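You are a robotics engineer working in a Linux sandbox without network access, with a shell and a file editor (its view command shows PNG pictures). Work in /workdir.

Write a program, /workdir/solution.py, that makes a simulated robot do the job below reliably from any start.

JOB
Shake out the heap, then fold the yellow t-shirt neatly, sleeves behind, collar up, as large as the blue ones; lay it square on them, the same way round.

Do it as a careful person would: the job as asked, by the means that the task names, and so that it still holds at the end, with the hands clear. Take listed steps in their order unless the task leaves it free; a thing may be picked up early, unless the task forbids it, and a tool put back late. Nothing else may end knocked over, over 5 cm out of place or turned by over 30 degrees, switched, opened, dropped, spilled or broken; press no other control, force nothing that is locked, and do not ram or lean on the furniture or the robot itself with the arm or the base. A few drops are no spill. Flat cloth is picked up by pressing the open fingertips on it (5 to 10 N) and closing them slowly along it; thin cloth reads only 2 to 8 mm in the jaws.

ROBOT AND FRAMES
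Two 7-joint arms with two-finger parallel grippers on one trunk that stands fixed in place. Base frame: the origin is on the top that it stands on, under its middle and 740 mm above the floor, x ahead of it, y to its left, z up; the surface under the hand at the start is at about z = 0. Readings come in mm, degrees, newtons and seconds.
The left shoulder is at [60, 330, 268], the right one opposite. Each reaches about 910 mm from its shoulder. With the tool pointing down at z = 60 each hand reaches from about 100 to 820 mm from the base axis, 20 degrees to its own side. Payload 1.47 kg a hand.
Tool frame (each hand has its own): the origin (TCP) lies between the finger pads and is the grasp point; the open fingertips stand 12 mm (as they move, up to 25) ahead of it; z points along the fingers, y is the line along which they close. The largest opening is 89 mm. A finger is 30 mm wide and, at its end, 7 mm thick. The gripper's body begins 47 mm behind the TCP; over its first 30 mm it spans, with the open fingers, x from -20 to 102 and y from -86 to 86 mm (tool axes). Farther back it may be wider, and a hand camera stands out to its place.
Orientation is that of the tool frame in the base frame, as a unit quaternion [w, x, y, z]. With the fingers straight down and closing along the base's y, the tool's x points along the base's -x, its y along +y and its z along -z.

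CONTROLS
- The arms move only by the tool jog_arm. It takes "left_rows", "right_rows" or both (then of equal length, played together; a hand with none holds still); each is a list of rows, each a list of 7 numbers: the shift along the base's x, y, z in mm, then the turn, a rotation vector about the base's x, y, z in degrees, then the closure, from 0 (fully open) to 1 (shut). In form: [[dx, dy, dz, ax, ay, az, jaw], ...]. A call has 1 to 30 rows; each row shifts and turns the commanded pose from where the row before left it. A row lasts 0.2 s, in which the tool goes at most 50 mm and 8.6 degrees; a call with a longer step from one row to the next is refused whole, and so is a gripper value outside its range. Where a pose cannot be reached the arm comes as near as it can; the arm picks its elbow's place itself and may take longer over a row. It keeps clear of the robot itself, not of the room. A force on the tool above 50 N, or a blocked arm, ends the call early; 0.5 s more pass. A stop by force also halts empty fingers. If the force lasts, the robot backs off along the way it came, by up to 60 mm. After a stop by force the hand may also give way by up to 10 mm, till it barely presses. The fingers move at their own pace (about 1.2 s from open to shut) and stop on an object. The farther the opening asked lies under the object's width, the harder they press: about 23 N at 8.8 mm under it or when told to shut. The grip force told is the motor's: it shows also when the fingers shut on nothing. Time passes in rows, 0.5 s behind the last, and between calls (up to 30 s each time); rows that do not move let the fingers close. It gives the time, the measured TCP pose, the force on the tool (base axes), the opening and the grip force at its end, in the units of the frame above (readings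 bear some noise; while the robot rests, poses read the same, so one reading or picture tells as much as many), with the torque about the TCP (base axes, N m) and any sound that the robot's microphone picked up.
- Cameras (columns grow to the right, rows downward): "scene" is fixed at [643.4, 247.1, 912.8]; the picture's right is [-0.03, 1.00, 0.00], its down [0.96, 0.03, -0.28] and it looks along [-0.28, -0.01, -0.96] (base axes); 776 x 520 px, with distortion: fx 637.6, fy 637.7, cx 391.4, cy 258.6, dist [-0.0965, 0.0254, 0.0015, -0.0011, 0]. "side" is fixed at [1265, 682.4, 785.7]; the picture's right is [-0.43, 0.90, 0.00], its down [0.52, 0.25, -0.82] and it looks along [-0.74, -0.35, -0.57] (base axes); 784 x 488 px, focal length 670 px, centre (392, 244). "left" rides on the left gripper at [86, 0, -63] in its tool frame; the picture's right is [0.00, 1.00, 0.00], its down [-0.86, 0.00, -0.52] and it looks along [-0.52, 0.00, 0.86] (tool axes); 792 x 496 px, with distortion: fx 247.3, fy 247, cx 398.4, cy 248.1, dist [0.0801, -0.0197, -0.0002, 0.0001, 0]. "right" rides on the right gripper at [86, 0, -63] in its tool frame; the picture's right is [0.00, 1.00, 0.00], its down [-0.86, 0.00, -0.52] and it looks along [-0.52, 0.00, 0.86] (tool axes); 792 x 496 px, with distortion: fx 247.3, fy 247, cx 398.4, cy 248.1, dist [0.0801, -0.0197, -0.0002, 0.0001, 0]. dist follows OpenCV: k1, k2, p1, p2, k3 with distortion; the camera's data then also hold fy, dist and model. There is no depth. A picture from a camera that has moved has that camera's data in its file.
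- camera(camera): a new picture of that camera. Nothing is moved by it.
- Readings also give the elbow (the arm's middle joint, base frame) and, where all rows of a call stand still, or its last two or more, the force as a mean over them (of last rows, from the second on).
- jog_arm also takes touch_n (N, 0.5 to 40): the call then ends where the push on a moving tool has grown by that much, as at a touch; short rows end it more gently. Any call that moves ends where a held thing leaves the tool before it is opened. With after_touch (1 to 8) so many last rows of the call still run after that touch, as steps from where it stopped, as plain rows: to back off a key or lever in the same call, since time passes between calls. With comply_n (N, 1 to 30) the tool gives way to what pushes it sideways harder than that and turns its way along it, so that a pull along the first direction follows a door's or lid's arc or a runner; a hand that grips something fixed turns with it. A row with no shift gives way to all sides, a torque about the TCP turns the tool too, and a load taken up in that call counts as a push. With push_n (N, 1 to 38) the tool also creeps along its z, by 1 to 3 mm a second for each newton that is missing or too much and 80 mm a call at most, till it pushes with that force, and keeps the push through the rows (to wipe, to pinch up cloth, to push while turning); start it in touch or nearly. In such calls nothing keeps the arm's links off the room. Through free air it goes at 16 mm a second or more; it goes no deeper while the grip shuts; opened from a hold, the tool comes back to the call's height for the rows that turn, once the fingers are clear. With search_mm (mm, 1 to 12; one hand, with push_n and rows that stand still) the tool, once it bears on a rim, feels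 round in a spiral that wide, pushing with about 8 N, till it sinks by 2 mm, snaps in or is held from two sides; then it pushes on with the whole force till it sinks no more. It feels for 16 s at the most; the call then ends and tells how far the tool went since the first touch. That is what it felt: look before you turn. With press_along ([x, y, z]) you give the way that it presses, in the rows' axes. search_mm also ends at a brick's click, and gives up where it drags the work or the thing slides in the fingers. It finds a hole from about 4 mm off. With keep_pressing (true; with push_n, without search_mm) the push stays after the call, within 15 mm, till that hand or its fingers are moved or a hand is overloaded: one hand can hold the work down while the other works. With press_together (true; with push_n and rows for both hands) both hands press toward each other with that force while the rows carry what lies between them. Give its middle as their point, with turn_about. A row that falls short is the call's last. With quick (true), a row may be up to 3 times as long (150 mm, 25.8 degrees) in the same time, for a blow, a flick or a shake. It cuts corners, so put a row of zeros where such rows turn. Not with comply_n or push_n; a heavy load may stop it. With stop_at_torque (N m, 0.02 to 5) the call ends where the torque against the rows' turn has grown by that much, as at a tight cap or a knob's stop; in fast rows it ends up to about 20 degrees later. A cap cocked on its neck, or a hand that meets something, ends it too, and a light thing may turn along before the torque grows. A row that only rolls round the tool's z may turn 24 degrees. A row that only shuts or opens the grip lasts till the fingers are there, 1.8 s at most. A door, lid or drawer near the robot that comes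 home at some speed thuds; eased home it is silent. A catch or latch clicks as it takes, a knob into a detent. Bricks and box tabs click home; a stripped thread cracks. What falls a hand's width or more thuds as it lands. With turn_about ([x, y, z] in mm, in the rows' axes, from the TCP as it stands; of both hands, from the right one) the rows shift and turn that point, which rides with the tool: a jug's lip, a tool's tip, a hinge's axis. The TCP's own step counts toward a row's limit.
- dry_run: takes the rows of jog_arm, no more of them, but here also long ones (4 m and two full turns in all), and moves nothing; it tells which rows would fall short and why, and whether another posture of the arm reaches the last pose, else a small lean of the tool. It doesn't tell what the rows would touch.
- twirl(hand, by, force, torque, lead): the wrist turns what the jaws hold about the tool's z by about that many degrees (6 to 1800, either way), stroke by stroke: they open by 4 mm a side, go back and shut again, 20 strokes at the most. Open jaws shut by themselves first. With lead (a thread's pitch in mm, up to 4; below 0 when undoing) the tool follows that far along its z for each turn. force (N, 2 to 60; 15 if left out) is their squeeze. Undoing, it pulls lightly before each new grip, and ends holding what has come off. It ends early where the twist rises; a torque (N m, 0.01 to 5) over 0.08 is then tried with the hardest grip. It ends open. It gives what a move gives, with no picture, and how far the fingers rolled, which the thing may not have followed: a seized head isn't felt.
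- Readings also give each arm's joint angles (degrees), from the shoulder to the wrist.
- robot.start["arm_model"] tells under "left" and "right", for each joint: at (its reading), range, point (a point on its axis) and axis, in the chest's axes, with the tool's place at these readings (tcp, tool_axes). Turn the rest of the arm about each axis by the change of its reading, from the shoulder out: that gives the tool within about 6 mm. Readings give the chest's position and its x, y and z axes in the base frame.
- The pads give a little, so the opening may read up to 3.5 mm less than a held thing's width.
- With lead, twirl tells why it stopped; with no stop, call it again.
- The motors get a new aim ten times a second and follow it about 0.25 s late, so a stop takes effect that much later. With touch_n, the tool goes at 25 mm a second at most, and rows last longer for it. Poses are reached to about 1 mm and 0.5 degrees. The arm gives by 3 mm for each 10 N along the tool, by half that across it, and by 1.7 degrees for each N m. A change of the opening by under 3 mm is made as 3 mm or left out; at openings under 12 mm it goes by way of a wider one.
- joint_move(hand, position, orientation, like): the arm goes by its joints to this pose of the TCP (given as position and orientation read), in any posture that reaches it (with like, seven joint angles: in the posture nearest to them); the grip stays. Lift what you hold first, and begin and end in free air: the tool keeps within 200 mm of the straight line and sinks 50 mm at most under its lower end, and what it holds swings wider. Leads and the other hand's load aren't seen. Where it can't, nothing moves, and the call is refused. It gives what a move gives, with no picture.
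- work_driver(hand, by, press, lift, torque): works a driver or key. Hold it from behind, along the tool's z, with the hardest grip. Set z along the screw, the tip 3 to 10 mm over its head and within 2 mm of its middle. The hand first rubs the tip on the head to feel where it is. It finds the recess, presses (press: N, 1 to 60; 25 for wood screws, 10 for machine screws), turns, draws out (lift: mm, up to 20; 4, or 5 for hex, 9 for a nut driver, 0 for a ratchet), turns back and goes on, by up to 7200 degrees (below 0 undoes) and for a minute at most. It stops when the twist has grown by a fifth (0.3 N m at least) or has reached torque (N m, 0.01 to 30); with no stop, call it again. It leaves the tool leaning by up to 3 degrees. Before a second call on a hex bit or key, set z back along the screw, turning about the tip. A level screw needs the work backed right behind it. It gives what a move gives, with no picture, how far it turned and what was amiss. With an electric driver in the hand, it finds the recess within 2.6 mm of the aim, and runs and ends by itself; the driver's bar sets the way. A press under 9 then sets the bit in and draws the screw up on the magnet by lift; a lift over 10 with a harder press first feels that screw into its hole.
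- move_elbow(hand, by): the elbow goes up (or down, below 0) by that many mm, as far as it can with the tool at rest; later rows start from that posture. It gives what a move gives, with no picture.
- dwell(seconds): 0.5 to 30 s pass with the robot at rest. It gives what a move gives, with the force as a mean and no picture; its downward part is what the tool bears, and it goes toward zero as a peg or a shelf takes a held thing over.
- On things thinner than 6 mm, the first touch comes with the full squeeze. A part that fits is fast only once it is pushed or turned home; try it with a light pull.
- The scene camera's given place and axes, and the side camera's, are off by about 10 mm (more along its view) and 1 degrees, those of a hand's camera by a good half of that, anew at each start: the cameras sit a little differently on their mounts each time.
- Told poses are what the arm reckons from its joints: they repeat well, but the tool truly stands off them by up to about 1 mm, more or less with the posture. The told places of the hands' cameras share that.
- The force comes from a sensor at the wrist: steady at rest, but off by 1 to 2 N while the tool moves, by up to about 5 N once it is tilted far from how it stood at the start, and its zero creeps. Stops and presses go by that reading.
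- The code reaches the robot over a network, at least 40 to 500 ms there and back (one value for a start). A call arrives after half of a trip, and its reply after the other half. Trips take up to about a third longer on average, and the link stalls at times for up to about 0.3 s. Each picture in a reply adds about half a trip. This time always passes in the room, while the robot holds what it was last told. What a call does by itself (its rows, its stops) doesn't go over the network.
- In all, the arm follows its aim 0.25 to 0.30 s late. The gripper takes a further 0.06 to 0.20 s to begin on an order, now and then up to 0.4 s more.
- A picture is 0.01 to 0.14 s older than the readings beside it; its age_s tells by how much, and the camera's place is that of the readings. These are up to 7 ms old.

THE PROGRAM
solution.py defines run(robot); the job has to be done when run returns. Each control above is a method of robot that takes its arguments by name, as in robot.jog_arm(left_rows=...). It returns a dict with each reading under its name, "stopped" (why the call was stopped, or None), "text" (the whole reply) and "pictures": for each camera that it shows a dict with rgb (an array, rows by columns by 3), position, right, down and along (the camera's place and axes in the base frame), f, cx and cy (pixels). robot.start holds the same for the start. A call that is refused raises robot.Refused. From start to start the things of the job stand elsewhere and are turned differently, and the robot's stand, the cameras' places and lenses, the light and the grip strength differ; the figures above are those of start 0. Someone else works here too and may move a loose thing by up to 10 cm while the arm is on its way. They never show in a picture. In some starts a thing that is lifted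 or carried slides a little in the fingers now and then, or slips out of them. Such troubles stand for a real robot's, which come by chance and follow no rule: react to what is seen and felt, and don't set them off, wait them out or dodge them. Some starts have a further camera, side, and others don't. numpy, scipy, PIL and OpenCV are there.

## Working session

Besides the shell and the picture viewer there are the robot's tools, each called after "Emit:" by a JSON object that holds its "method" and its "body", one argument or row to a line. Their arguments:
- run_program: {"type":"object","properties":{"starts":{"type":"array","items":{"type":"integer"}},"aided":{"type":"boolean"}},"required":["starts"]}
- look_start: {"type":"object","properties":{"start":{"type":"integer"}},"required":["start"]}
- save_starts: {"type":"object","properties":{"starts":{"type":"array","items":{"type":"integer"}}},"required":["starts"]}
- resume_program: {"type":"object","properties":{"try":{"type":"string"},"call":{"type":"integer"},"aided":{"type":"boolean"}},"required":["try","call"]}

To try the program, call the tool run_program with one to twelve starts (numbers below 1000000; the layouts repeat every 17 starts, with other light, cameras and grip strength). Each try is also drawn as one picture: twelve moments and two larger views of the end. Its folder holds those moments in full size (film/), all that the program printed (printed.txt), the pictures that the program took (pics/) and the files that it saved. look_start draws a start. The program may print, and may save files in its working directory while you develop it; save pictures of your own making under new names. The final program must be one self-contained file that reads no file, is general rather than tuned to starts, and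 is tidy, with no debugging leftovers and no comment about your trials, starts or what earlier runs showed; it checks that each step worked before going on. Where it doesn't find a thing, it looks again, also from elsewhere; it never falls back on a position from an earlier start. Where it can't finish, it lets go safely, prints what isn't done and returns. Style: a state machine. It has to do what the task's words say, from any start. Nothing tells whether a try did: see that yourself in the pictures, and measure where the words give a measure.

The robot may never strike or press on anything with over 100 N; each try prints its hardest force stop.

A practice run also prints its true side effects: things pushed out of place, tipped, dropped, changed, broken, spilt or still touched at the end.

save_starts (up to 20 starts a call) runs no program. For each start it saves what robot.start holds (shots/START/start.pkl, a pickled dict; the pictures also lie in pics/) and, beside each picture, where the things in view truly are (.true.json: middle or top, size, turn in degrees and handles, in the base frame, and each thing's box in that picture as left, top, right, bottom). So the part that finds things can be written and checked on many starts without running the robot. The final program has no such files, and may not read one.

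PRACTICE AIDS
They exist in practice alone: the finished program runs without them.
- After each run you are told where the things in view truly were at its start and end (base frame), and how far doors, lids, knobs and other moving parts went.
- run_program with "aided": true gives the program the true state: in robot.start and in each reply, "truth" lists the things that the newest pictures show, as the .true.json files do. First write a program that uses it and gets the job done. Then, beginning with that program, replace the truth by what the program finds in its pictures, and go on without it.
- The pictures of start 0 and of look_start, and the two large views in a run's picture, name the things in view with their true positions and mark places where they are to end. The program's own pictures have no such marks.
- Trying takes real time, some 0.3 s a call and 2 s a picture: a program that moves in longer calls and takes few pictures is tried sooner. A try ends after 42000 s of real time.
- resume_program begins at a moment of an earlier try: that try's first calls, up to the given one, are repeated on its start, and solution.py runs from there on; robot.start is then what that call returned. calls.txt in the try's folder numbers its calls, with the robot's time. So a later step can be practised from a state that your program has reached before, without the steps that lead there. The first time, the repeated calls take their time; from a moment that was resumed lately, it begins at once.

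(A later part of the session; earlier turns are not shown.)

```bash
cd /workdir/dev; sed -i "s/^m=mock.Mock(i,1); b1.run(m)/m=mock.Mock(i,1); m.start['pictures'].pop('side',0); b1.run(m)/" /tmp/mk.py
(OMP_NUM_THREADS=1 MOST=14 timeout 560 python /tmp/mk.py 0 > /tmp/o0.txt 2>&1 & OMP_NUM_THREADS=1 MOST=14 timeout 560 python /tmp/mk.py 3 > /tmp/o3.txt 2>&1; wait); for f in /tmp/o0.txt /tmp/o3.txt; do grep -v '^[0-9]* \(camera\|joint_move\|jog_arm\)' $f | grep -v profile | sed 's/TRUE.*//' | cut -c1-200 | tail -50; done
```

```text
  SEE 6 area 156800 open 1 flat 1 face 1 [14.7 -1.6 10.   6.5  7.3] contrast 0.120 ([241.0, 360.0], 342) 
  the arms cannot make the fold where the shirt lies
shaking the shirt out
  HOLD AA {'l': [666.0, 365.0], 'r': [577.0, 107.0]} spot [317. 419.] 324 top 438 strain [0.1, 0.0] 2s
seeing how the yellow shirt lies
  SEE 7 area 138992 open 0 flat 0 face 0 [37.3  0.  11.4  2.  17.2] contrast 0.000 ([651.0, 170.0], 142) 
shaking the shirt out
  HOLD HH {'l': [722.0, 302.0], 'r': [539.0, 77.0]} spot [254. 354.] 348 top 475 strain [2.3, 0.0] 3s
seeing how the yellow shirt lies
  CARRY {'l': [[259.0, 279.0], [215.0, 84.0]], 'r': [[430.0, 231.0], [313.0, -64.0]]} to misfit 0
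  FOLDS {1: 103} FOLD_SIDE [[159.0, 30.0], [247.0, 334.0]] 
  SEE 9 area 162276 open 1 flat 1 face 1 [11.3 -0.9  2.   4.9  4.3] contrast 0.120 ([252.0, 359.0], 344) 
folding a side in
checking the folded sides
  FOLDS {1: 94, -1: 113} FOLD_SIDE [[171.0, 30.0], [253.0, 334.0]] 
folding a side in
checking the folded sides
   MOCK clearance 7 jm {'left': (58, 11, 58, [566.0, 239.0, 132.0]), 'right': (132, 4, 132, [436.0, 159.0, 340.0])}
  FOLDS {1: 94, -1: 113} FOLD_SIDE [[118.0, 422.0]] 
folding a side in
checking the folded sides
  FOLDS {1: 94, -1: 113} SHAKE_OUT  
  LENIENT
folding the shirt in half
checking the folded shirt
  the folded shirt is not neat: corners
  PACKET at [239.4 228. ] turn 29.7 size [228.8 235.4] want [206.8 233.7] misfit 294 {'size': 1.16, 'sticking out': 0.57, 'corners': 1.39, 'collar': 0.89} pile [309.2  39.8] 123.4 
  LENIENT
bringing the folded shirt onto the pile
  CARRY {'l': [[503.0, 398.0], [595.0, 325.0]], 'r': [[425.0, 244.0], [509.0, 176.0]]} to misfit 340
checking the folded shirt
  the folded shirt is not neat: size
  PACKET at [276.7 122. ] turn 30.2 size [247.5 238.9] want [206.8 233.7] misfit 340 {'size': 2.14, 'sticking out': 1.01, 'corners': 1.46, 'collar': 1.11} pile [309.3  39.8] 123.4 
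  LENIENT
bringing the folded shirt onto the pile
  CARRY {'l': [[598.0, 339.0], [587.0, 338.0]], 'r': [[513.0, 168.0], [492.0, 172.0]]} to misfit 340
checking the folded shirt
  the folded shirt is not neat: size
  PACKET at [277.2 111.3] turn 30.3 size [251.8 235.1] want [206.8 233.7] misfit 342 {'size': 2.37, 'sticking out': 0.79, 'corners': 1.48, 'collar': 1.11} pile [309.2  39.7] 123.5 
  LENIENT
bringing the folded shirt onto the pile
  CARRY {'l': [[511.0, 163.0], [507.0, 164.0]]} to misfit 299
checking the folded shirt
  the folded shirt is not neat: size
  PACKET at [274.2 110.6] turn 30.9 size [254.8 236.8] want [206.8 233.7] misfit 341 {'size': 2.52, 'sticking out': 0.65, 'corners': 1.59, 'collar': 1.04} pile [309.3  39.8] 123.4 
  LENIENT
bringing the folded shirt onto the pile
  CARRY {'l': [[511.0, 159.0], [507.0, 164.0]]} to misfit 299
Not done: the yellow shirt does not lie folded on the pile. Stopped while bringing the folded shirt onto the pile: the shirt has been handled 14 times.
END [ 97.4 -43.8] [428.8 239.6]
  SEE 6 area 162152 open 1 flat 1 face 1 [ 4.1 -1.3  2.6  4.3  4.4] contrast 0.001 ([529.0, 139.0], 225) 
folding a side in
checking the folded sides
  FOLDS {1: 104} FOLD_SIDE [[127.0, 38.0]] 
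folding a side in
checking the folded sides
  FOLDS {1: 104} FOLD_SIDE [[117.0, 38.0]] 
folding a side in
checking the folded sides
  FOLDS {1: 98, -1: 110} FOLD_SIDE [[169.0, 30.0], [252.0, 334.0]] 
folding a side in
checking the folded sides
  FOLDS {1: 98, -1: 122} FOLD_HALF  
folding the shirt in half
checking the folded shirt
  the folded shirt is not neat: size
  PACKET at [616.9 388. ] turn 3.4 size [256.8 226.1] want [207.9 234. ] misfit 648 {'size': 2.57, 'sticking out': 0.31, 'corners': 0.52, 'collar': 0.37} pile [-261.8  230.1] 44.3 
  LENIENT
bringing the folded shirt onto the pile
  CARRY {'l': [[321.0, 67.0], [-489.0, 310.0]]} to misfit 169
checking the folded shirt
  the folded shirt is not neat: sticking out
  PACKET at [-150.2  -53.8] turn -7.9 size [217.4 211.9] want [207.9 234. ] misfit 168 {'size': 1.17, 'sticking out': 1.62, 'corners': 0.86, 'collar': 0.74} pile [-261.8  230.2] 44.3 
  LENIENT
bringing the folded shirt onto the pile
  CARRY {'l': [[-295.0, 281.0], [-164.0, 239.0]], 'r': [[-420.0, 189.0], [-279.0, 134.0]]} to misfit 9
   MOCK clearance 10 jog {'left': (35, 10, 35, [-303.0, 292.0, 46.0]), 'right': (10, 11, 10, [-421.0, 200.0, 14.0])}
checking the folded shirt
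  the folded shirt is not neat: size
  PACKET at [-51.2 -24.7] turn 9.5 size [260.5 230.3] want [207.9 234. ] misfit 95 {'size': 2.77, 'sticking out': 1.58, 'corners': 1.27, 'collar': 1.3} pile [-262.5  230.1] 44.3 
  LENIENT
bringing the folded shirt onto the pile
  CARRY {'l': [[-349.0, 374.0], [-350.0, 361.0]]} to misfit 107
checking the folded shirt
  the folded shirt is not neat: sticking out
  PACKET at [-65.3 -45.1] turn 7.6 size [230.4 243. ] want [207.9 234. ] misfit 92 {'size': 1.19, 'sticking out': 3.68, 'corners': 0.91, 'collar': 1.59} pile [-262.3  230.5] 44.0 
  LENIENT
bringing the folded shirt onto the pile
  CARRY {'l': [[-461.0, 230.0], [-489.0, 310.0]]} to misfit 167
checking the folded shirt
  the folded shirt is not neat: collar
  PACKET at [-133.   -66.1] turn -0.7 size [215.7 249.3] want [207.9 234. ] misfit 138 {'size': 0.8, 'sticking out': 2.01, 'corners': 2.04, 'collar': 2.45} pile [-261.9  230.3] 44.1 
shaking the shirt out
  HOLD one {'r': [-425.0, 131.0]} spot [407. 153.] 252 top 548 strain [2.2] 2s
seeing how the yellow shirt lies
  SEE 16 area 62476 open 0 flat 0 face 0 [] contrast 0.000 None 
shaking the shirt out
  HOLD AS {'l': [335.0, 99.0], 'r': [326.0, -196.0]} spot [491.  66.] 228 top 429 strain [0.9, 0.0] 2s
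Not done: the yellow shirt does not lie folded on the pile. Stopped while shaking the shirt out: the shirt has been handled 14 times.
END [472.7  98. ] [771.3 451.4]
```

Emit:
{"method": "run_program", "body": {
  "starts": [0,1,3,2,14,9],
  "aided": true
}}

```text
start 0: the program ran to its end; ended at 499 s after 253 calls; force stops 0; side effects: child tee on the floor; picture: runs/007_start0/film.png
truly, at the start (base frame, mm): yellow t-shirt middle [609.0, 422.0, 35.0], its own corners (two of the hem, then the upper outer ends) [[633.0, 345.0, 2.0], [585.0, 412.0, 1.0], [694.0, 474.0, 1.0], [562.0, 339.0, 3.0]], the middle of its top edge [623.0, 527.0, 2.0], 18% lying open; folded blue t-shirt middle [308.0, 45.0, 31.0], turned 34.0 degrees; folded blue t-shirt middle [311.0, 45.0, 10.0], turned 32.0 degrees
truly, at the end (base frame, mm): yellow t-shirt middle [834.0, 281.0, -723.0], its own corners (two of the hem, then the upper outer ends) [[886.0, 365.0, -738.0], [689.0, 411.0, -738.0], [724.0, 123.0, -737.0], [769.0, 270.0, -722.0]], the middle of its top edge [928.0, 170.0, -727.0], 37% lying open; folded blue t-shirt middle [308.0, 45.0, 31.0], turned 34.0 degrees; folded blue t-shirt middle [311.0, 45.0, 10.0], turned 32.0 degrees
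eft  | think 0.0 real 4/4108 t 467.6(+2.0)  l[16, 200, 176] w88.8 f0 r[282, 202, 420] w88.8 f1 dq 1
REFUSED joint_move it found no way there; nothing moved
REFUSED joint_move it found no way there; nothing moved
208 joint_move left  | think 0.0 real 3/4113 t 469.8(+2.2)  l[1, 210, 171] w88.8 f0 r[282, 202, 420] w88.8 f1 dq 2
REFUSED joint_move it found no way there; nothing moved
209 jog_arm 1  | think 0.0 real 2/4116 t 471.4(+1.6)  l[-10, 219, 167] w88.8 f0 r[282, 202, 420] w88.8 f1
REFUSED joint_move it found no way there; nothing moved
REFUSED joint_move it found no way there; nothing moved
210 jog_arm 1  | think 0.0 real 3/4121 t 473.8(+2.4)  l[-21, 231, 162] w88.8 f0 r[282, 202, 420] w88.8 f1
REFUSED joint_move it found no way there; nothing moved
211 jog_arm 1  | think 0.0 real 3/4125 t 475.6(+1.8)  l[-32, 244, 158] w88.8 f0 r[282, 202, 420] w88.8 f1
212 joint_move left  | think 0.0 real 4/4128 t 477.5(+1.9)  l[-42, 159, 184] w88.8 f1 r[282, 202, 420] w88.8 f1 dq 2
REFUSED joint_move it found no way there; nothing moved
213 joint_move left  | think 0.0 real 4/4133 t 479.4(+1.9)  l[-39, 211, 257] w88.8 f1 r[282, 202, 419] w88.8 f1 dq 1
REFUSED joint_move it found no way there; nothing moved
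214 joint_move left  | think 0.0 real 4/4138 t 481.1(+1.7)  l[-22, 236, 287] w88.8 f0 r[282, 202, 420] w88.8 f1 dq 1
REFUSED joint_move it found no way there; nothing moved
215 joint_move left  | think 0.0 real 3/4142 t 482.8(+1.7)  l[-10, 247, 301] w88.8 f0 r[282, 202, 420] w88.8 f1 dq 1
REFUSED joint_move it found no way there; nothing moved
216 jog_arm 1  | think 0.0 real 4/4148 t 484.8(+2.0)  l[4, 254, 313] w88.8 f1 r[282, 202, 420] w88.8 f1
217 camera right  | think 0.0 real 2/4150 t 484.8(+0.0) 
218 camera left  | think 0.0 real 3/4153 t 484.8(+0.0) 
219 camera scene  | think 0.0 real 3/4155 t 484.8(+0.0) 
220 joint_move left  | think 1.1 real 9/4166 t 490.5(+5.7)  l[193, 234, 320] w88.8 f1 r[282, 202, 420] w88.8 f1 dq 4
221 joint_move left  | think 0.0 real 10/4176 t 494.7(+4.2)  l[192, 257, 359] w88.8 f0 r[282, 202, 420] w88.8 f1 dq 5
222 joint_move right  | think 0.0 real 7/4183 t 497.4(+2.7)  l[192, 257, 359] w88.8 f0 r[509, 281, 400] w88.8 f1 dq 1
223 camera right  | think 0.0 real 2/4186 t 497.4(+0.0) 
224 camera left  | think 0.0 real 3/4188 t 497.4(+0.0) 
225 camera scene  | think 0.0 real 3/4191 t 497.4(+0.0) 
Not done: the yellow shirt does not lie folded on the pile. Stopped while seeing how the yellow shirt lies: the yellow shirt cannot be found.

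start 1: the program ran to its end; ended at 695 s after 322 calls; force stops 0; side effects: none; picture: runs/007_start1/film.png
truly, at the start (base frame, mm): yellow t-shirt middle [520.0, 458.0, 35.0], its own corners (two of the hem, then the upper outer ends) [[588.0, 416.0, 2.0], [509.0, 435.0, 1.0], [551.0, 553.0, 1.0], [539.0, 365.0, 3.0]], the middle of its top edge [462.0, 547.0, 2.0], 18% lying open; folded blue t-shirt middle [287.0, 59.0, 31.0], turned 74.0 degrees; folded blue t-shirt middle [288.0, 55.0, 10.0], turned 71.0 degrees
truly, at the end (base frame, mm): yellow t-shirt middle [441.0, 360.0, 7.0], its own corners (two of the hem, then the upper outer ends) [[440.0, 87.0, 6.0], [216.0, 219.0, 2.0], [283.0, 555.0, 5.0], [702.0, 317.0, 17.0]], the middle of its top edge [540.0, 530.0, 3.0], 85% lying open; folded blue t-shirt middle [298.0, 78.0, 31.0], turned 75.0 degrees; folded blue t-shirt middle [288.0, 46.0, 10.0], turned 73.0 degrees
 r[294, 485, 28] w3.8 f7
295 jog_arm 11  | think 0.0 real 116/8055 t 657.1(+3.7)  l[730, 462, 426] w3.2 f2 r[672, 165, 421] w3.5 f1
296 jog_arm 10  | think 0.0 real 73/8129 t 660.4(+3.3) stopped in row 7 (right hand): the force on the tool changed by as much as was asked; the commanded pose now lies on the row's line, as far along as the tool got l[742, 512, 425] w3.2 f3 r[660, 114, 421] w3.5 f4
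297 camera side  | think 0.0 real 5/8134 t 660.4(+0.0) 
298 jog_arm 20  | think 0.0 real 126/8260 t 665.6(+5.2)  l[327, 606, 40] w3.2 f3 r[250, 222, 72] w3.5 f2
299 camera side  | think 0.0 real 6/8266 t 665.6(+0.0) 
300 jog_arm 10  | think 0.0 real 63/8329 t 670.7(+5.1)  l[287, 610, 154] w89.0 f1 r[210, 232, 187] w89.0 f1
seeing how the yellow shirt lies
301 joint_move right  | think 0.2 real 6/8336 t 672.8(+2.1)  l[287, 609, 154] w88.3 f1 r[433, 233, 418] w89.0 f1 dq 6
302 joint_move left  | think 0.0 real 9/8344 t 676.2(+3.4)  l[632, 702, 155] w88.3 f1 r[433, 233, 418] w89.0 f1 dq 1
303 joint_move left  | think 0.0 real 8/8352 t 679.1(+2.9)  l[560, 394, 430] w89.0 f1 r[433, 233, 418] w89.0 f1 dq 6
304 camera right  | think 0.0 real 2/8354 t 679.1(+0.0) 
305 camera left  | think 0.0 real 2/8356 t 679.1(+0.0) 
306 camera scene  | think 0.0 real 2/8358 t 679.1(+0.0) 
307 joint_move right  | think 0.2 real 8/8367 t 683.1(+4.0)  l[560, 394, 430] w89.0 f1 r[305, 64, 267] w89.0 f1 dq 2
308 joint_move left  | think 0.0 real 14/8381 t 688.3(+5.2)  l[420, 192, 258] w88.3 f5 r[305, 64, 266] w89.0 f1 dq 2
309 camera right  | think 0.0 real 2/8382 t 688.3(+0.0) 
310 camera left  | think 0.0 real 2/8384 t 688.3(+0.0) 
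311 camera scene  | think 0.0 real 2/8386 t 688.3(+0.0) 
312 joint_move left  | think 3.1 real 9/8398 t 693.0(+4.7)  l[420, 192, 258] w88.3 f5 r[305, 64, 266] w89.0 f1 dq 2
313 joint_move right  | think 0.0 real 2/8400 t 693.9(+0.9)  l[420, 192, 258] w88.3 f5 r[305, 64, 266] w89.0 f1 dq 2
314 camera right  | think 0.0 real 2/8402 t 693.9(+0.0) 
315 camera left  | think 0.0 real 2/8404 t 693.9(+0.0) 
316 camera scene  | think 0.0 real 2/8406 t 693.9(+0.0) 
  SEE 16 area 158060 open 1 flat 1 face 1 [12.2  3.7  3.1  7.4  6.6] contrast 0.049 ([341.0, 143.0], 61) TRUE open 0.85 top 49.0 cross 112
  the shirt does not lie on the bare table
shaking the shirt out
  HOLD HH {'l': [248.0, 246.0], 'r': [472.0, 121.0]} spot [203. 353.] 348 top 414 strain [6.2, 0.1] 4s
Not done: the yellow shirt does not lie folded on the pile. Stopped while shaking the shirt out: time cap.

start 3: the program ran to its end; ended at 628 s after 295 calls; force stops 0; side effects: none; picture: runs/007_start3/film.png
truly, at the start (base frame, mm): yellow t-shirt middle [177.0, -116.0, 35.0], its own corners (two of the hem, then the upper outer ends) [[100.0, -139.0, 2.0], [167.0, -93.0, 1.0], [227.0, -203.0, 1.0], [95.0, -68.0, 3.0]], the middle of its top edge [282.0, -132.0, 2.0], 18% lying open
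truly, at the end (base frame, mm): yellow t-shirt middle [359.0, -68.0, 11.0], its own corners (two of the hem, then the upper outer ends) [[580.0, -10.0, 21.0], [448.0, 151.0, 10.0], [261.0, -107.0, 12.0], [319.0, -150.0, 29.0]], the middle of its top edge [216.0, -223.0, 3.0], 47% lying open
truly, parts that move: floor fan vanes turns from 0 (shut) to 180 (open) degrees: 0 at the start, 0 to 0 on the way, 0 at the end
 
275 camera left  | think 0.0 real 2/7928 t 598.5(+0.0) 
276 camera scene  | think 0.0 real 2/7930 t 598.5(+0.0) 
  FOLDS {1: 101} SHAKE_OUT  TRUE open 0.68 top 43.0 cross -122
    profile 1 [  0 110 128 121 107  98  92  90  86  84  82  79  78  78  76  69  66  63]
  LENIENT
folding a side in
277 joint_move left  | think 1.2 real 8/7939 t 602.0(+3.5)  l[203, 108, 139] w88.7 f0 r[242, -34, 419] w88.7 f1 dq 2
278 joint_move left  | think 0.0 real 8/7946 t 604.6(+2.6)  l[617, -84, 136] w88.7 f0 r[242, -34, 419] w88.7 f1 dq 0
279 joint_move right  | think 0.0 real 7/7953 t 607.0(+2.4)  l[618, -84, 136] w88.7 f0 r[417, -281, 277] w88.7 f1 dq 0
280 joint_move right  | think 0.0 real 4/7958 t 608.5(+1.5)  l[618, -84, 136] w88.7 f0 r[412, -309, 137] w88.7 f1 dq 1
281 camera left  | think 0.0 real 2/7960 t 608.5(+0.0) 
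282 camera right  | think 0.0 real 2/7962 t 608.5(+0.0) 
283 jog_arm 6  | think 0.0 real 20/7981 t 610.8(+2.3)  l[621, -84, 40] w31.5 f1 r[412, -310, 40] w32.5 f1
284 jog_arm 9 push | think 0.0 real 80/8061 t 613.9(+3.1)  l[616, -74, 28] w4.8 f7 r[407, -299, 28] w2.1 f6
285 camera left  | think 0.0 real 5/8066 t 613.9(+0.0) 
286 jog_arm 12  | think 0.0 real 103/8169 t 617.9(+4.0)  l[580, -20, 37] w4.8 f1 r[284, -110, 36] w2.1 f1
287 camera side  | think 0.0 real 5/8175 t 617.9(+0.0) 
288 jog_arm 9  | think 0.0 real 71/8245 t 621.7(+3.8)  l[560, 12, 156] w88.3 f0 r[263, -78, 156] w88.7 f0
checking the folded sides
289 joint_move left  | think 0.2 real 7/8252 t 623.9(+2.2)  l[324, 193, 143] w88.3 f1 r[263, -77, 156] w88.7 f0 dq 0
290 joint_move left  | think 0.0 real 5/8257 t 625.5(+1.6)  l[302, 84, 342] w88.3 f1 r[263, -77, 156] w88.7 f0 dq 0
291 joint_move right  | think 0.0 real 7/8264 t 627.7(+2.2)  l[302, 84, 341] w88.3 f1 r[378, -104, 374] w88.7 f0 dq 2
292 camera right  | think 0.0 real 2/8266 t 627.7(+0.0) 
293 camera left  | think 0.0 real 2/8267 t 627.7(+0.0) 
294 camera scene  | think 0.0 real 2/8270 t 627.7(+0.0) 
  FOLDS {1: 100, -1: 97} FOLD_HALF  TRUE open 0.47 top 45.0 cross -87
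    profile 1 [108 111 107 101  95  92  95  97  98 100 101 102 104 103 104 103 100  87]
    profile -1 [106  99  99 102 106 108 108 105 102  99  95  92  87  85  82  79  73  66]
folding the shirt in half
  the arms cannot make the fold where the shirt lies
shaking the shirt out
  HOLD one {'r': [244.0, -222.0]} spot [ 550. -168.] 144 top 548 strain [0.2] 3s
Not done: the yellow shirt does not lie folded on the pile. Stopped while shaking the shirt out: time cap.

start 2: the program ran to its end; ended at 762 s after 385 calls; force stops 0; side effects: none; picture: runs/007_start2/film.png
truly, at the start (base frame, mm): yellow t-shirt middle [259.0, -173.0, 35.0], its own corners (two of the hem, then the upper outer ends) [[189.0, -212.0, 2.0], [245.0, -152.0, 1.0], [328.0, -246.0, 1.0], [169.0, -144.0, 3.0]], the middle of its top edge [365.0, -165.0, 2.0], 18% lying open; comb set box middle [428.0, 11.0, 713.0], turned -45.0 degrees
truly, at the end (base frame, mm): yellow t-shirt middle [385.0, -66.0, 9.0], its own corners (two of the hem, then the upper outer ends) [[495.0, 119.0, 36.0], [554.0, 72.0, 9.0], [274.0, -100.0, 14.0], [236.0, -98.0, 14.0]], the middle of its top edge [259.0, -241.0, 2.0], 56% lying open; comb set box middle [428.0, 11.0, 713.0], turned -45.0 degrees; hair oil box middle [488.0, 71.0, 720.0], turned -45.0 degrees; shampoo bar box middle [548.0, 131.0, 716.0], turned -45.0 degrees
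73  82  95 101 107 111 116 118 119 121 120 120 122 122 122 121 120]
  LENIENT
folding the shirt in half
342 joint_move left  | think 2.6 real 11/7739 t 729.8(+4.8)  l[227, -33, 175] w88.8 f0 r[404, -173, 385] w88.8 f0 dq 1
343 joint_move left  | think 0.0 real 4/7743 t 731.2(+1.4)  l[180, -100, 139] w88.8 f0 r[404, -173, 385] w88.8 f0 dq 3
344 joint_move right  | think 0.0 real 10/7753 t 735.1(+3.9)  l[180, -100, 139] w88.8 f1 r[255, -241, 138] w88.8 f0 dq 0
345 camera left  | think 0.1 real 2/7755 t 735.1(+0.0) 
346 camera right  | think 0.0 real 2/7756 t 735.1(+0.0) 
347 jog_arm 6  | think 0.0 real 14/7771 t 737.4(+2.3)  l[182, -92, 45] w31.7 f0 r[259, -237, 41] w31.7 f0
348 jog_arm 9 push | think 0.0 real 156/7926 t 744.7(+7.3)  l[192, -87, 28] w1.7 f8 r[270, -230, 30] w0.3 f7
  the right hand holds no cloth
349 jog_arm 5  | think 0.0 real 89/8016 t 747.9(+3.2)  l[191, -85, 28] w60.1 f0 r[270, -230, 31] w60.1 f0
350 jog_arm 7  | think 0.0 real 28/8044 t 750.0(+2.1)  l[191, -85, 158] w88.8 f0 r[270, -230, 156] w88.8 f0
checking the folded sides
351 joint_move left  | think 0.2 real 5/8049 t 751.8(+1.8)  l[359, 17, 242] w88.8 f1 r[270, -230, 156] w88.8 f0 dq 1
352 joint_move right  | think 0.0 real 7/8056 t 754.4(+2.6)  l[358, 17, 241] w88.8 f0 r[297, -77, 374] w88.8 f1 dq 3
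353 camera right  | think 0.0 real 2/8058 t 754.4(+0.0) 
354 camera left  | think 0.0 real 2/8060 t 754.4(+0.0) 
355 camera scene  | think 0.0 real 2/8061 t 754.4(+0.0) 
356 joint_move left  | think 0.5 real 6/8067 t 756.9(+2.5)  l[344, 128, 356] w88.8 f0 r[297, -77, 374] w88.8 f1 dq 1
357 joint_move right  | think 0.0 real 3/8071 t 758.3(+1.4)  l[343, 128, 355] w88.8 f0 r[300, -24, 323] w88.8 f0 dq 1
358 camera right  | think 0.0 real 2/8072 t 758.3(+0.0) 
359 camera left  | think 0.0 real 2/8074 t 758.3(+0.0) 
360 camera scene  | think 0.0 real 2/8075 t 758.3(+0.0) 
seeing how the yellow shirt lies
361 joint_move right  | think 0.4 real 6/8082 t 761.3(+3.0)  l[343, 128, 355] w88.8 f0 r[294, -78, 314] w88.8 f1 dq 0
362 camera right  | think 0.0 real 2/8084 t 761.3(+0.0) 
363 camera left  | think 0.0 real 1/8085 t 761.3(+0.0) 
364 camera scene  | think 0.0 real 2/8087 t 761.3(+0.0) 
  SEE 18 area 105504 open 0 flat 0 face 0 [] contrast 0.000 None TRUE open 0.56 top 41.0 cross 32
shaking the shirt out
  HOLD one {'r': [203.0, -96.0]} spot [ 640. -122.] 180 top 548 strain [0.0] 1s
Not done: the yellow shirt does not lie folded on the pile. Stopped while shaking the shirt out: time cap.

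start 14: the program ran to its end; ended at 671 s after 328 calls; force stops 0; side effects: none; picture: runs/007_start14/film.png
truly, at the start (base frame, mm): yellow t-shirt middle [164.0, 51.0, 35.0], its own corners (two of the hem, then the upper outer ends) [[198.0, 123.0, 2.0], [187.0, 42.0, 1.0], [65.0, 71.0, 1.0], [254.0, 80.0, 3.0]], the middle of its top edge [82.0, -17.0, 2.0], 18% lying open; folded blue t-shirt middle [496.0, -321.0, 31.0], turned 120.0 degrees; folded blue t-shirt middle [498.0, -320.0, 10.0], turned 118.0 degrees
truly, at the end (base frame, mm): yellow t-shirt middle [228.0, -16.0, 12.0], its own corners (two of the hem, then the upper outer ends) [[352.0, 14.0, 2.0], [332.0, 208.0, -41.0], [367.0, 86.0, 18.0], [98.0, -141.0, 1.0]], the middle of its top edge [123.0, -49.0, 26.0], 38% lying open; folded blue t-shirt middle [520.0, -342.0, 31.0], turned 126.0 degrees
218 t 621.1(+6.0)  l[371, -111, 232] w88.4 f1 r[588, -372, 254] w88.9 f1 dq 7
299 joint_move left  | think 0.0 real 6/7224 t 623.3(+2.2)  l[128, -94, 136] w88.4 f1 r[588, -372, 254] w88.9 f1 dq 32
300 joint_move right  | think 0.0 real 15/7240 t 628.4(+5.1)  l[128, -95, 136] w88.4 f1 r[380, -37, 137] w88.9 f0 dq 3
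301 jog_arm 6  | think 0.1 real 15/7254 t 631.1(+2.7)  l[123, -95, 40] w42.5 f1 r[382, -42, 40] w42.5 f0
302 jog_arm 9 push | think 0.0 real 291/7545 t 638.4(+7.3)  l[129, -111, 30] w5.9 f7 r[382, -57, 30] w4.4 f9
303 jog_arm 14  | think 0.0 real 134/7679 t 642.7(+4.3)  l[423, 182, 455] w2.9 f2 r[597, -11, 445] w4.0 f2
304 jog_arm 5  | think 0.0 real 51/7731 t 645.2(+2.5) stopped in row 5 (left hand): the force on the tool changed by as much as was asked; the commanded pose now lies on the row's line, as far along as the tool got l[396, 206, 454] w2.9 f1 r[623, -34, 445] w0.0 f2
305 camera side  | think 0.0 real 5/7736 t 645.2(+0.0) 
306 jog_arm 19  | think 0.0 real 128/7864 t 650.8(+5.6)  l[99, -154, 37] w2.9 f7 r[316, -365, 32] w0.0 f1
307 camera side  | think 0.0 real 8/7872 t 650.8(+0.0) 
308 jog_arm 11  | think 0.0 real 151/8023 t 657.0(+6.2)  l[67, -183, 146] w88.9 f1 r[291, -402, 144] w88.4 f1
seeing how the yellow shirt lies
309 joint_move left  | think 0.4 real 4/8028 t 658.9(+1.9)  l[233, -56, 172] w88.9 f1 r[291, -401, 145] w88.4 f1 dq 1
310 joint_move left  | think 0.0 real 6/8034 t 661.2(+2.3)  l[314, -77, 429] w88.9 f1 r[290, -402, 145] w88.4 f1 dq 2
311 joint_move right  | think 0.0 real 13/8047 t 666.4(+5.2)  l[314, -76, 429] w88.9 f1 r[483, -148, 329] w88.4 f0 dq 3
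312 camera left  | think 0.0 real 2/8049 t 666.4(+0.0) 
313 camera right  | think 0.0 real 2/8051 t 666.4(+0.0) 
314 camera scene  | think 0.0 real 2/8053 t 666.4(+0.0) 
315 joint_move left  | think 0.3 real 5/8058 t 669.1(+2.7)  l[230, 60, 408] w88.9 f1 r[483, -148, 329] w88.4 f1 dq 0
316 joint_move right  | think 0.0 real 3/8061 t 670.4(+1.3)  l[231, 59, 409] w88.9 f1 r[429, -45, 348] w88.4 f1 dq 3
317 camera left  | think 0.0 real 2/8063 t 670.4(+0.0) 
318 camera right  | think 0.0 real 2/8065 t 670.4(+0.0) 
319 camera scene  | think 0.0 real 2/8067 t 670.4(+0.0) 
  SEE 14 area 63948 open 0 flat 0 face 0 [] contrast 0.000 None TRUE open 0.38 top 40.0 cross -46
shaking the shirt out
  HOLD one {'l': [296.0, 196.0]} spot [ 631. -168.] 168 top 548 strain [0.1] 1s
Not done: the yellow shirt does not lie folded on the pile. Stopped while shaking the shirt out: time cap.

start 9: the program ran to its end; ended at 613 s after 247 calls; force stops 0; side effects: none; picture: runs/007_start9/film.png
truly, at the start (base frame, mm): yellow t-shirt middle [276.0, -337.0, 35.0], its own corners (two of the hem, then the upper outer ends) [[203.0, -369.0, 2.0], [264.0, -315.0, 1.0], [337.0, -417.0, 1.0], [189.0, -300.0, 3.0]], the middle of its top edge [383.0, -340.0, 2.0], 17% lying open
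truly, at the end (base frame, mm): yellow t-shirt middle [436.0, -75.0, 9.0], its own corners (two of the hem, then the upper outer ends) [[305.0, 46.0, 6.0], [280.0, 102.0, 3.0], [482.0, -176.0, 1.0], [531.0, -190.0, 35.0]], the middle of its top edge [619.0, -198.0, 8.0], 64% lying open
(+2.2)  l[322, -9, 340] w88.9 f1 r[432, -280, 429] w88.9 f1 dq 2
228 camera right  | think 0.0 real 3/7805 t 565.2(+0.0) 
229 camera left  | think 0.0 real 3/7808 t 565.2(+0.0) 
230 camera scene  | think 0.0 real 3/7810 t 565.2(+0.0) 
  SEE 13 area 86104 open 0 flat 0 face 0 [] contrast 0.000 None TRUE open 0.49 top 56.0 cross 1
shaking the shirt out
  HOLD HH {'l': [418.0, -268.0], 'r': [697.0, -315.0]} spot [291.  66.] 312 top 414 strain [0.5, 0.0] 2s
231 joint_move right  | think 2.4 real 12/7824 t 571.2(+6.0)  l[323, -9, 340] w88.9 f1 r[695, -319, 137] w88.9 f1 dq 0
232 joint_move left  | think 0.0 real 4/7828 t 572.9(+1.7)  l[405, 23, 220] w88.9 f0 r[695, -320, 137] w88.9 f1 dq 2
233 joint_move left  | think 0.0 real 9/7837 t 576.4(+3.5)  l[416, -266, 138] w88.9 f0 r[695, -319, 137] w88.9 f1 dq 2
234 jog_arm 6  | think 0.1 real 33/7870 t 579.5(+3.1)  l[415, -262, 40] w42.5 f1 r[696, -319, 41] w42.5 f1
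235 jog_arm 9 push | think 0.0 real 196/8067 t 587.0(+7.5)  l[433, -258, 30] w4.0 f7 r[682, -314, 29] w3.3 f6
236 jog_arm 19  | think 0.0 real 114/8180 t 591.8(+4.8)  l[712, -235, 416] w3.5 f0 r[544, -406, 429] w2.9 f1
237 jog_arm 5  | think 0.0 real 58/8239 t 594.5(+2.7) stopped in row 5 (right hand): the force on the tool changed by as much as was asked; the commanded pose now lies on the row's line, as far along as the tool got l[738, -212, 416] w3.5 f3 r[517, -429, 428] w2.9 f2
238 camera side  | think 0.0 real 9/8248 t 594.5(+0.0) 
239 jog_arm 22  | think 0.0 real 145/8394 t 601.0(+6.5)  l[418, 146, 35] w3.5 f2 r[204, -56, 34] w2.9 f1
240 camera side  | think 0.0 real 11/8405 t 601.0(+0.0) 
241 jog_arm 10  | think 0.0 real 78/8483 t 605.8(+4.8)  l[385, 180, 149] w88.9 f1 r[177, -19, 149] w88.4 f0
seeing how the yellow shirt lies
242 joint_move left  | think 0.1 real 8/8491 t 609.0(+3.2)  l[337, 88, 353] w88.9 f0 r[177, -19, 149] w88.4 f0 dq 1
243 joint_move right  | think 0.0 real 7/8498 t 611.9(+2.9)  l[337, 88, 353] w88.9 f0 r[355, -174, 456] w88.4 f1 dq 1
244 camera right  | think 0.0 real 2/8501 t 611.9(+0.0) 
245 camera left  | think 0.0 real 3/8503 t 611.9(+0.0) 
246 camera scene  | think 0.0 real 2/8506 t 611.9(+0.0) 
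  SEE 14 area 114804 open 0 flat 0 face 0 [] contrast 0.000 None TRUE open 0.64 top 51.0 cross 11
shaking the shirt out
  HOLD HH {'l': [388.0, 166.0], 'r': [184.0, -18.0]} spot [587.  18.] 216 top 475 strain [2.3, 0.2] 2s
Not done: the yellow shirt does not lie folded on the pile. Stopped while shaking the shirt out: time cap.
```

```bash
cd /workdir; ls runs/007_start1 runs/007_start1/pics | head -60; for i in 0 1 3; do echo "=== $i"; grep -v '^[0-9]* \(camera\|joint_move\|jog_arm\)' runs/007_start$i/printed.txt | grep -v 'REFUSED\|^seeing\|^shaking' | cut -c1-200; done
```

```text
runs/007_start1:
c01.jpg
c02.jpg
c03.jpg
c04.jpg
c05.jpg
c06.jpg
c07.jpg
c08.jpg
c09.jpg
c10.jpg
c11.jpg
c12.jpg
c13.jpg
c14.jpg
c15.jpg
c16.jpg
calls.txt
film
film.png
log.pkl
pics
printed.txt
seen.pkl
solution.py

runs/007_start1/pics:
000_left.json
000_left.png
000_right.json
000_right.png
000_scene.json
000_scene.png
000_side.json
000_side.png
003_scene.json
003_scene.png
004_left.json
004_left.png
005_right.json
005_right.png
006_scene.json
006_scene.png
007_left.json
007_left.png
008_right.json
008_right.png
014_right.json
014_right.png
015_left.json
015_left.png
016_scene.json
016_scene.png
020_left.json
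020_left.png
021_right.json
021_right.png
022_scene.json
022_scene.png
033_side.json
=== 0
clock 01:56:55
room 46.0 1021 423
DRY {'stopped': None, 'text': 'left hand would fall short: row 2 (row 2: joint 7 at its end (1 is at the shoulder); short by 1148.0 mm and 0.0 degrees; no clear posture reaches the last pose from here
finding the pile of blue shirts
  PILE [306.7  50.5   0. ] 121.8 [194.9 213.8]
  SEE 1 area 33600 open 0 flat 0 face 0 [] contrast 0.000 None TRUE open 0.18 top 129.0 cross 8
  HOLD one {'l': [573.0, 329.0]} spot [251. 523.] 312 top 548 strain [0.0] 2s
  SEE 2 area 53044 open 0 flat 0 face 0 [] contrast 0.000 None TRUE open 0.32 top 55.0 cross -6
  HOLD HS {'l': [268.0, 519.0], 'r': [496.0, 213.0]} spot [274. 418.] 336 top 410 strain [0.6, 0.3] 2s
  SEE 3 area 98172 open 0 flat 0 face 0 [] contrast 0.000 None TRUE open 0.57 top 38.0 cross 37
  HOLD HH {'l': [571.0, 469.0], 'r': [496.0, 255.0]} spot [232. 375.] 348 top 475 strain [0.8, 0.7] 4s
  SEE 4 area 101356 open 0 flat 0 face 0 [] contrast 0.000 None TRUE open 0.59 top 45.0 cross -75
  HOLD AA {'l': [576.0, 388.0], 'r': [470.0, 197.0]} spot [317. 419.] 324 top 438 strain [2.2, 0.0] 3s
  SEE 5 area 86104 open 0 flat 0 face 0 [] contrast 0.000 None TRUE open 0.5 top 53.0 cross 44
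  HOLD HS {'l': [354.0, 504.0], 'r': [629.0, 292.0]} spot [317. 419.] 336 top 410 strain [1.0, 0.9] 3s
  the left hand did not get where it was sent
Not done: the yellow shirt does not lie folded on the pile. Stopped while seeing how the yellow shirt lies: the yellow shirt cannot be found.
=== 1
clock 01:56:58
room 46.0 1045 429
DRY {'stopped': None, 'text': 'left hand would fall short: row 2 (row 2: joint 7 at its end (1 is at the shoulder); short by 1169.0 mm and 0.0 degrees; no clear posture reaches the last pose from here
finding the pile of blue shirts
  PILE [295.2  66.2   0. ] 161.6 [204.4 225.2]
  SEE 1 area 37080 open 0 flat 0 face 0 [] contrast 0.000 None TRUE open 0.18 top 129.0 cross 8
  HOLD one {'l': [559.0, 362.0]} spot [243. 523.] 312 top 548 strain [7.6] 3s
  SEE 2 area 69904 open 0 flat 0 face 0 [] contrast 0.000 None TRUE open 0.37 top 56.0 cross 3
  HOLD AS {'l': [267.0, 437.0], 'r': [519.0, 265.0]} spot [266. 418.] 336 top 429 strain [5.1, 0.0] 2s
  SEE 3 area 73276 open 0 flat 0 face 0 [] contrast 0.000 None TRUE open 0.37 top 60.0 cross 41
  HOLD one {'l': [396.0, 642.0]} spot [306. 546.] 312 top 548 strain [2.7] 3s
  SEE 4 area 71128 open 0 flat 0 face 0 [] contrast 0.000 None TRUE open 0.38 top 53.0 cross 25
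  HOLD HS {'l': [318.0, 529.0], 'r': [604.0, 221.0]} spot [308. 418.] 336 top 410 strain [0.6, 0.0] 3s
  SEE 5 area 133132 open 0 flat 0 face 0 [64.3  0.   5.9  1.4 20.5] contrast 0.000 ([640.0, 312.0], 157) TRUE open 0.71 top 29.0 cross 89
  HOLD HH {'l': [673.0, 473.0], 'r': [560.0, 184.0]} spot [246. 354.] 348 top 475 strain [1.2, 0.0] 4s
  CARRY {'l': [[241.0, 268.0], [192.0, 43.0]], 'r': [[414.0, 218.0], [363.0, -14.0]]} to misfit 0
  FOLDS {1: 105} FOLD_SIDE [[165.0, 30.0], [216.0, 302.0]] TRUE open 0.82 top 45.0 cross -125
  SEE 7 area 153056 open 1 flat 1 face 1 [15.7  4.4  6.9  7.5  9.4] contrast 0.064 ([236.0, 349.0], 344) TRUE open 0.82 top 45.0 cross -125
folding a side in
checking the folded sides
  FOLDS {1: 125, -1: 85} FOLD_SIDE [[157.0, 30.0], [253.0, 342.0]] TRUE open 0.75 top 35.0 cross -99
    profile 1 [117 128 129 127 128 129 126 124 121 118 117 126 128 129 130 133 138 119]
folding a side in
checking the folded sides
  FOLDS {1: 126, -1: 105} SHAKE_OUT  TRUE open 0.56 top 37.0 cross -50
    profile 1 [110 122 129 128 127 126 126 122 122 119 115 114 124 126 128 127 129 126]
    profile -1 [ 92  95  97 102 104 104 105 107 109 110 112 111 111 114 114 116 115 113]
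  LENIENT
folding the shirt in half
  the left hand holds no cloth
checking the folded sides
  FOLDS {1: 127, -1: 111} SHAKE_OUT  TRUE open 0.56 top 37.0 cross -49
    profile 1 [108 122 130 130 128 127 128 122 122 120 115 114 127 129 131 133 134 128]
    profile -1 [ 92  95  97 101 104 106 106 109 111 112 113 114 114 114 117 119 119 117]
  LENIENT
folding the shirt in half
  the left hand holds no cloth
checking the folded sides
  FOLDS {1: 127, -1: 109} SHAKE_OUT  TRUE open 0.56 top 37.0 cross -49
    profile 1 [ 97 123 129 133 130 130 130 127 125 124 118 115 126 129 131 135 135 131]
    profile -1 [ 91  94  96  99 103 105 106 108 110 111 113 113 112 114 116 117 118 115]
  LENIENT
folding the shirt in half
  the arms cannot make the fold where the shirt lies
  HOLD AA {'l': [617.0, 337.0], 'r': [574.0, 135.0]} spot [329. 440.] 324 top 438 strain [0.3, 0.0] 2s
  SEE 12 area 92140 open 0 flat 0 face 0 [] contrast 0.000 None TRUE open 0.48 top 44.0 cross 44
  HOLD HH {'l': [415.0, 498.0], 'r': [266.0, 370.0]} spot [224. 374.] 348 top 475 strain [3.9, 0.5] 2s
  SEE 13 area 97192 open 0 flat 0 face 0 [] contrast 0.000 None TRUE open 0.51 top 53.0 cross 37
  HOLD HS {'l': [257.0, 462.0], 'r': [643.0, 239.0]} spot [350. 462.] 324 top 410 strain [8.0, 0.6] 2s
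  SEE 14 area 92744 open 0 flat 0 face 0 [] contrast 0.000 None TRUE open 0.48 top 52.0 cross 109
  HOLD HH {'l': [237.0, 280.0], 'r': [496.0, 271.0]} spot [246. 354.] 348 top 475 strain [5.8, 0.0] 2s
  the move was stopped: stopped in row 6 (left hand): the arm was blocked (forearm on something outside); the commanded pose is now the measured one
  SEE 15 area 71992 open 0 flat 0 face 0 [] contrast 0.000 None TRUE open 0.38 top 50.0 cross 9
  HOLD HS {'l': [609.0, 537.0], 'r': [278.0, 504.0]} spot [266. 418.] 348 top 410 strain [2.8, 0.6] 2s
  SEE 16 area 158060 open 1 flat 1 face 1 [12.2  3.7  3.1  7.4  6.6] contrast 0.049 ([341.0, 143.0], 61) TRUE open 0.85 top 49.0 cross 112
  the shirt does not lie on the bare table
  HOLD HH {'l': [248.0, 246.0], 'r': [472.0, 121.0]} spot [203. 353.] 348 top 414 strain [6.2, 0.1] 4s
Not done: the yellow shirt does not lie folded on the pile. Stopped while shaking the shirt out: time cap.
=== 3
clock 01:56:59
room -46.0 523 549
DRY {'stopped': None, 'text': 'left hand would fall short: row 2 (row 2: the arm is stretched; short by 1301.0 mm and 0.0 degrees; no clear posture reaches the last pose from here)', 'left hand would 
finding the pile of blue shirts
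  PILE [-261.1  229.1    0. ] 41.7 [196.8 213.7]
  SEE 1 area 34272 open 0 flat 0 face 0 [] contrast 0.000 None TRUE open 0.18 top 129.0 cross 8
  HOLD one {'r': [269.0, -135.0]} spot [616. -21.] 192 top 548 strain [0.0] 2s
  SEE 2 area 55356 open 0 flat 0 face 0 [] contrast 0.000 None TRUE open 0.32 top 57.0 cross -36
  HOLD one {'r': [208.0, -6.0]} spot [616. -21.] 192 top 548 strain [0.0] 1s
  SEE 3 area 60936 open 0 flat 0 face 0 [] contrast 0.000 None TRUE open 0.36 top 41.0 cross 33
  HOLD HH {'l': [574.0, -27.0], 'r': [267.0, -31.0]} spot [554.  44.] 216 top 475 strain [4.1, 0.0] 3s
  SEE 4 area 53876 open 0 flat 0 face 0 [] contrast 0.000 None TRUE open 0.33 top 63.0 cross 17
  HOLD one {'r': [496.0, -201.0]} spot [616. -21.] 192 top 548 strain [0.1] 3s
  SEE 5 area 63184 open 0 flat 0 face 0 [] contrast 0.000 None TRUE open 0.37 top 49.0 cross 14
  HOLD one {'r': [420.0, -118.0]} spot [616. -21.] 192 top 548 strain [0.0] 2s
  SEE 6 area 58696 open 0 flat 0 face 0 [] contrast 0.000 None TRUE open 0.33 top 68.0 cross -22
  HOLD SS {'l': [583.0, -3.0], 'r': [207.0, -74.0]} spot [470. 130.] 240 top 410 strain [6.7, 2.4] 4s
  SEE 7 area 110528 open 0 flat 0 face 0 [] contrast 0.000 None TRUE open 0.62 top 42.0 cross 54
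  HOLD HH {'l': [152.0, 46.0], 'r': [318.0, -165.0]} spot [554.  44.] 216 top 475 strain [7.9, 0.0] 3s
  the right hand holds no cloth
  SEE 8 area 109668 open 0 flat 0 face 0 [] contrast 0.000 None TRUE open 0.61 top 41.0 cross 53
  HOLD HH {'l': [164.0, 38.0], 'r': [319.0, -174.0]} spot [513. 130.] 228 top 475 strain [7.4, 0.9] 5s
  the right hand holds no cloth
  SEE 9 area 33620 open 0 flat 0 face 0 [] contrast 0.000 None TRUE open 0.19 top 95.0 cross -2
  HOLD one {'r': [156.0, -189.0]} spot [ 550. -168.] 144 top 548 strain [0.5] 1s
  SEE 10 area 63376 open 0 flat 0 face 0 [] contrast 0.000 None TRUE open 0.36 top 48.0 cross 8
  HOLD one {'r': [534.0, -149.0]} spot [616. -21.] 192 top 548 strain [0.0] 1s
  SEE 11 area 68144 open 0 flat 0 face 0 [] contrast 0.000 None TRUE open 0.39 top 48.0 cross 1
  HOLD SS {'l': [611.0, -15.0], 'r': [271.0, -212.0]} spot [470. 130.] 240 top 410 strain [7.2, 2.1] 3s
  SEE 12 area 105228 open 0 flat 0 face 0 [] contrast 0.000 None TRUE open 0.59 top 34.0 cross 47
  HOLD HH {'l': [168.0, 66.0], 'r': [398.0, -129.0]} spot [554.  44.] 216 top 475 strain [7.9, 0.0] 3s
  CARRY {'l': [[378.0, -5.0], [-493.0, 332.0]]} to misfit 187
  FOLDS {1: 101} FOLD_SIDE [[223.0, 342.0]] TRUE open 0.82 top 38.0 cross -119
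  SEE 14 area 143608 open 0 flat 1 face 1 [19.2  0.6  9.6 11.3 14.7] contrast 0.000 ([572.0, 57.0], 218) TRUE open 0.82 top 38.0 cross -119
folding a side in
checking the folded sides
  FOLDS {1: 101} FOLD_SIDE [[133.0, 30.0]] TRUE open 0.68 top 43.0 cross -122
    profile 1 [  0 136 129 123 109 100  96  92  89  87  84  82  82  82  83  79  79  77]
folding a side in
checking the folded sides
  FOLDS {1: 101} SHAKE_OUT  TRUE open 0.68 top 43.0 cross -122
    profile 1 [  0 110 128 121 107  98  92  90  86  84  82  79  78  78  76  69  66  63]
  LENIENT
folding a side in
checking the folded sides
  FOLDS {1: 100, -1: 97} FOLD_HALF  TRUE open 0.47 top 45.0 cross -87
    profile 1 [108 111 107 101  95  92  95  97  98 100 101 102 104 103 104 103 100  87]
    profile -1 [106  99  99 102 106 108 108 105 102  99  95  92  87  85  82  79  73  66]
folding the shirt in half
  the arms cannot make the fold where the shirt lies
  HOLD one {'r': [244.0, -222.0]} spot [ 550. -168.] 144 top 548 strain [0.2] 3s
Not done: the yellow shirt does not lie folded on the pile. Stopped while shaking the shirt out: time cap.
```

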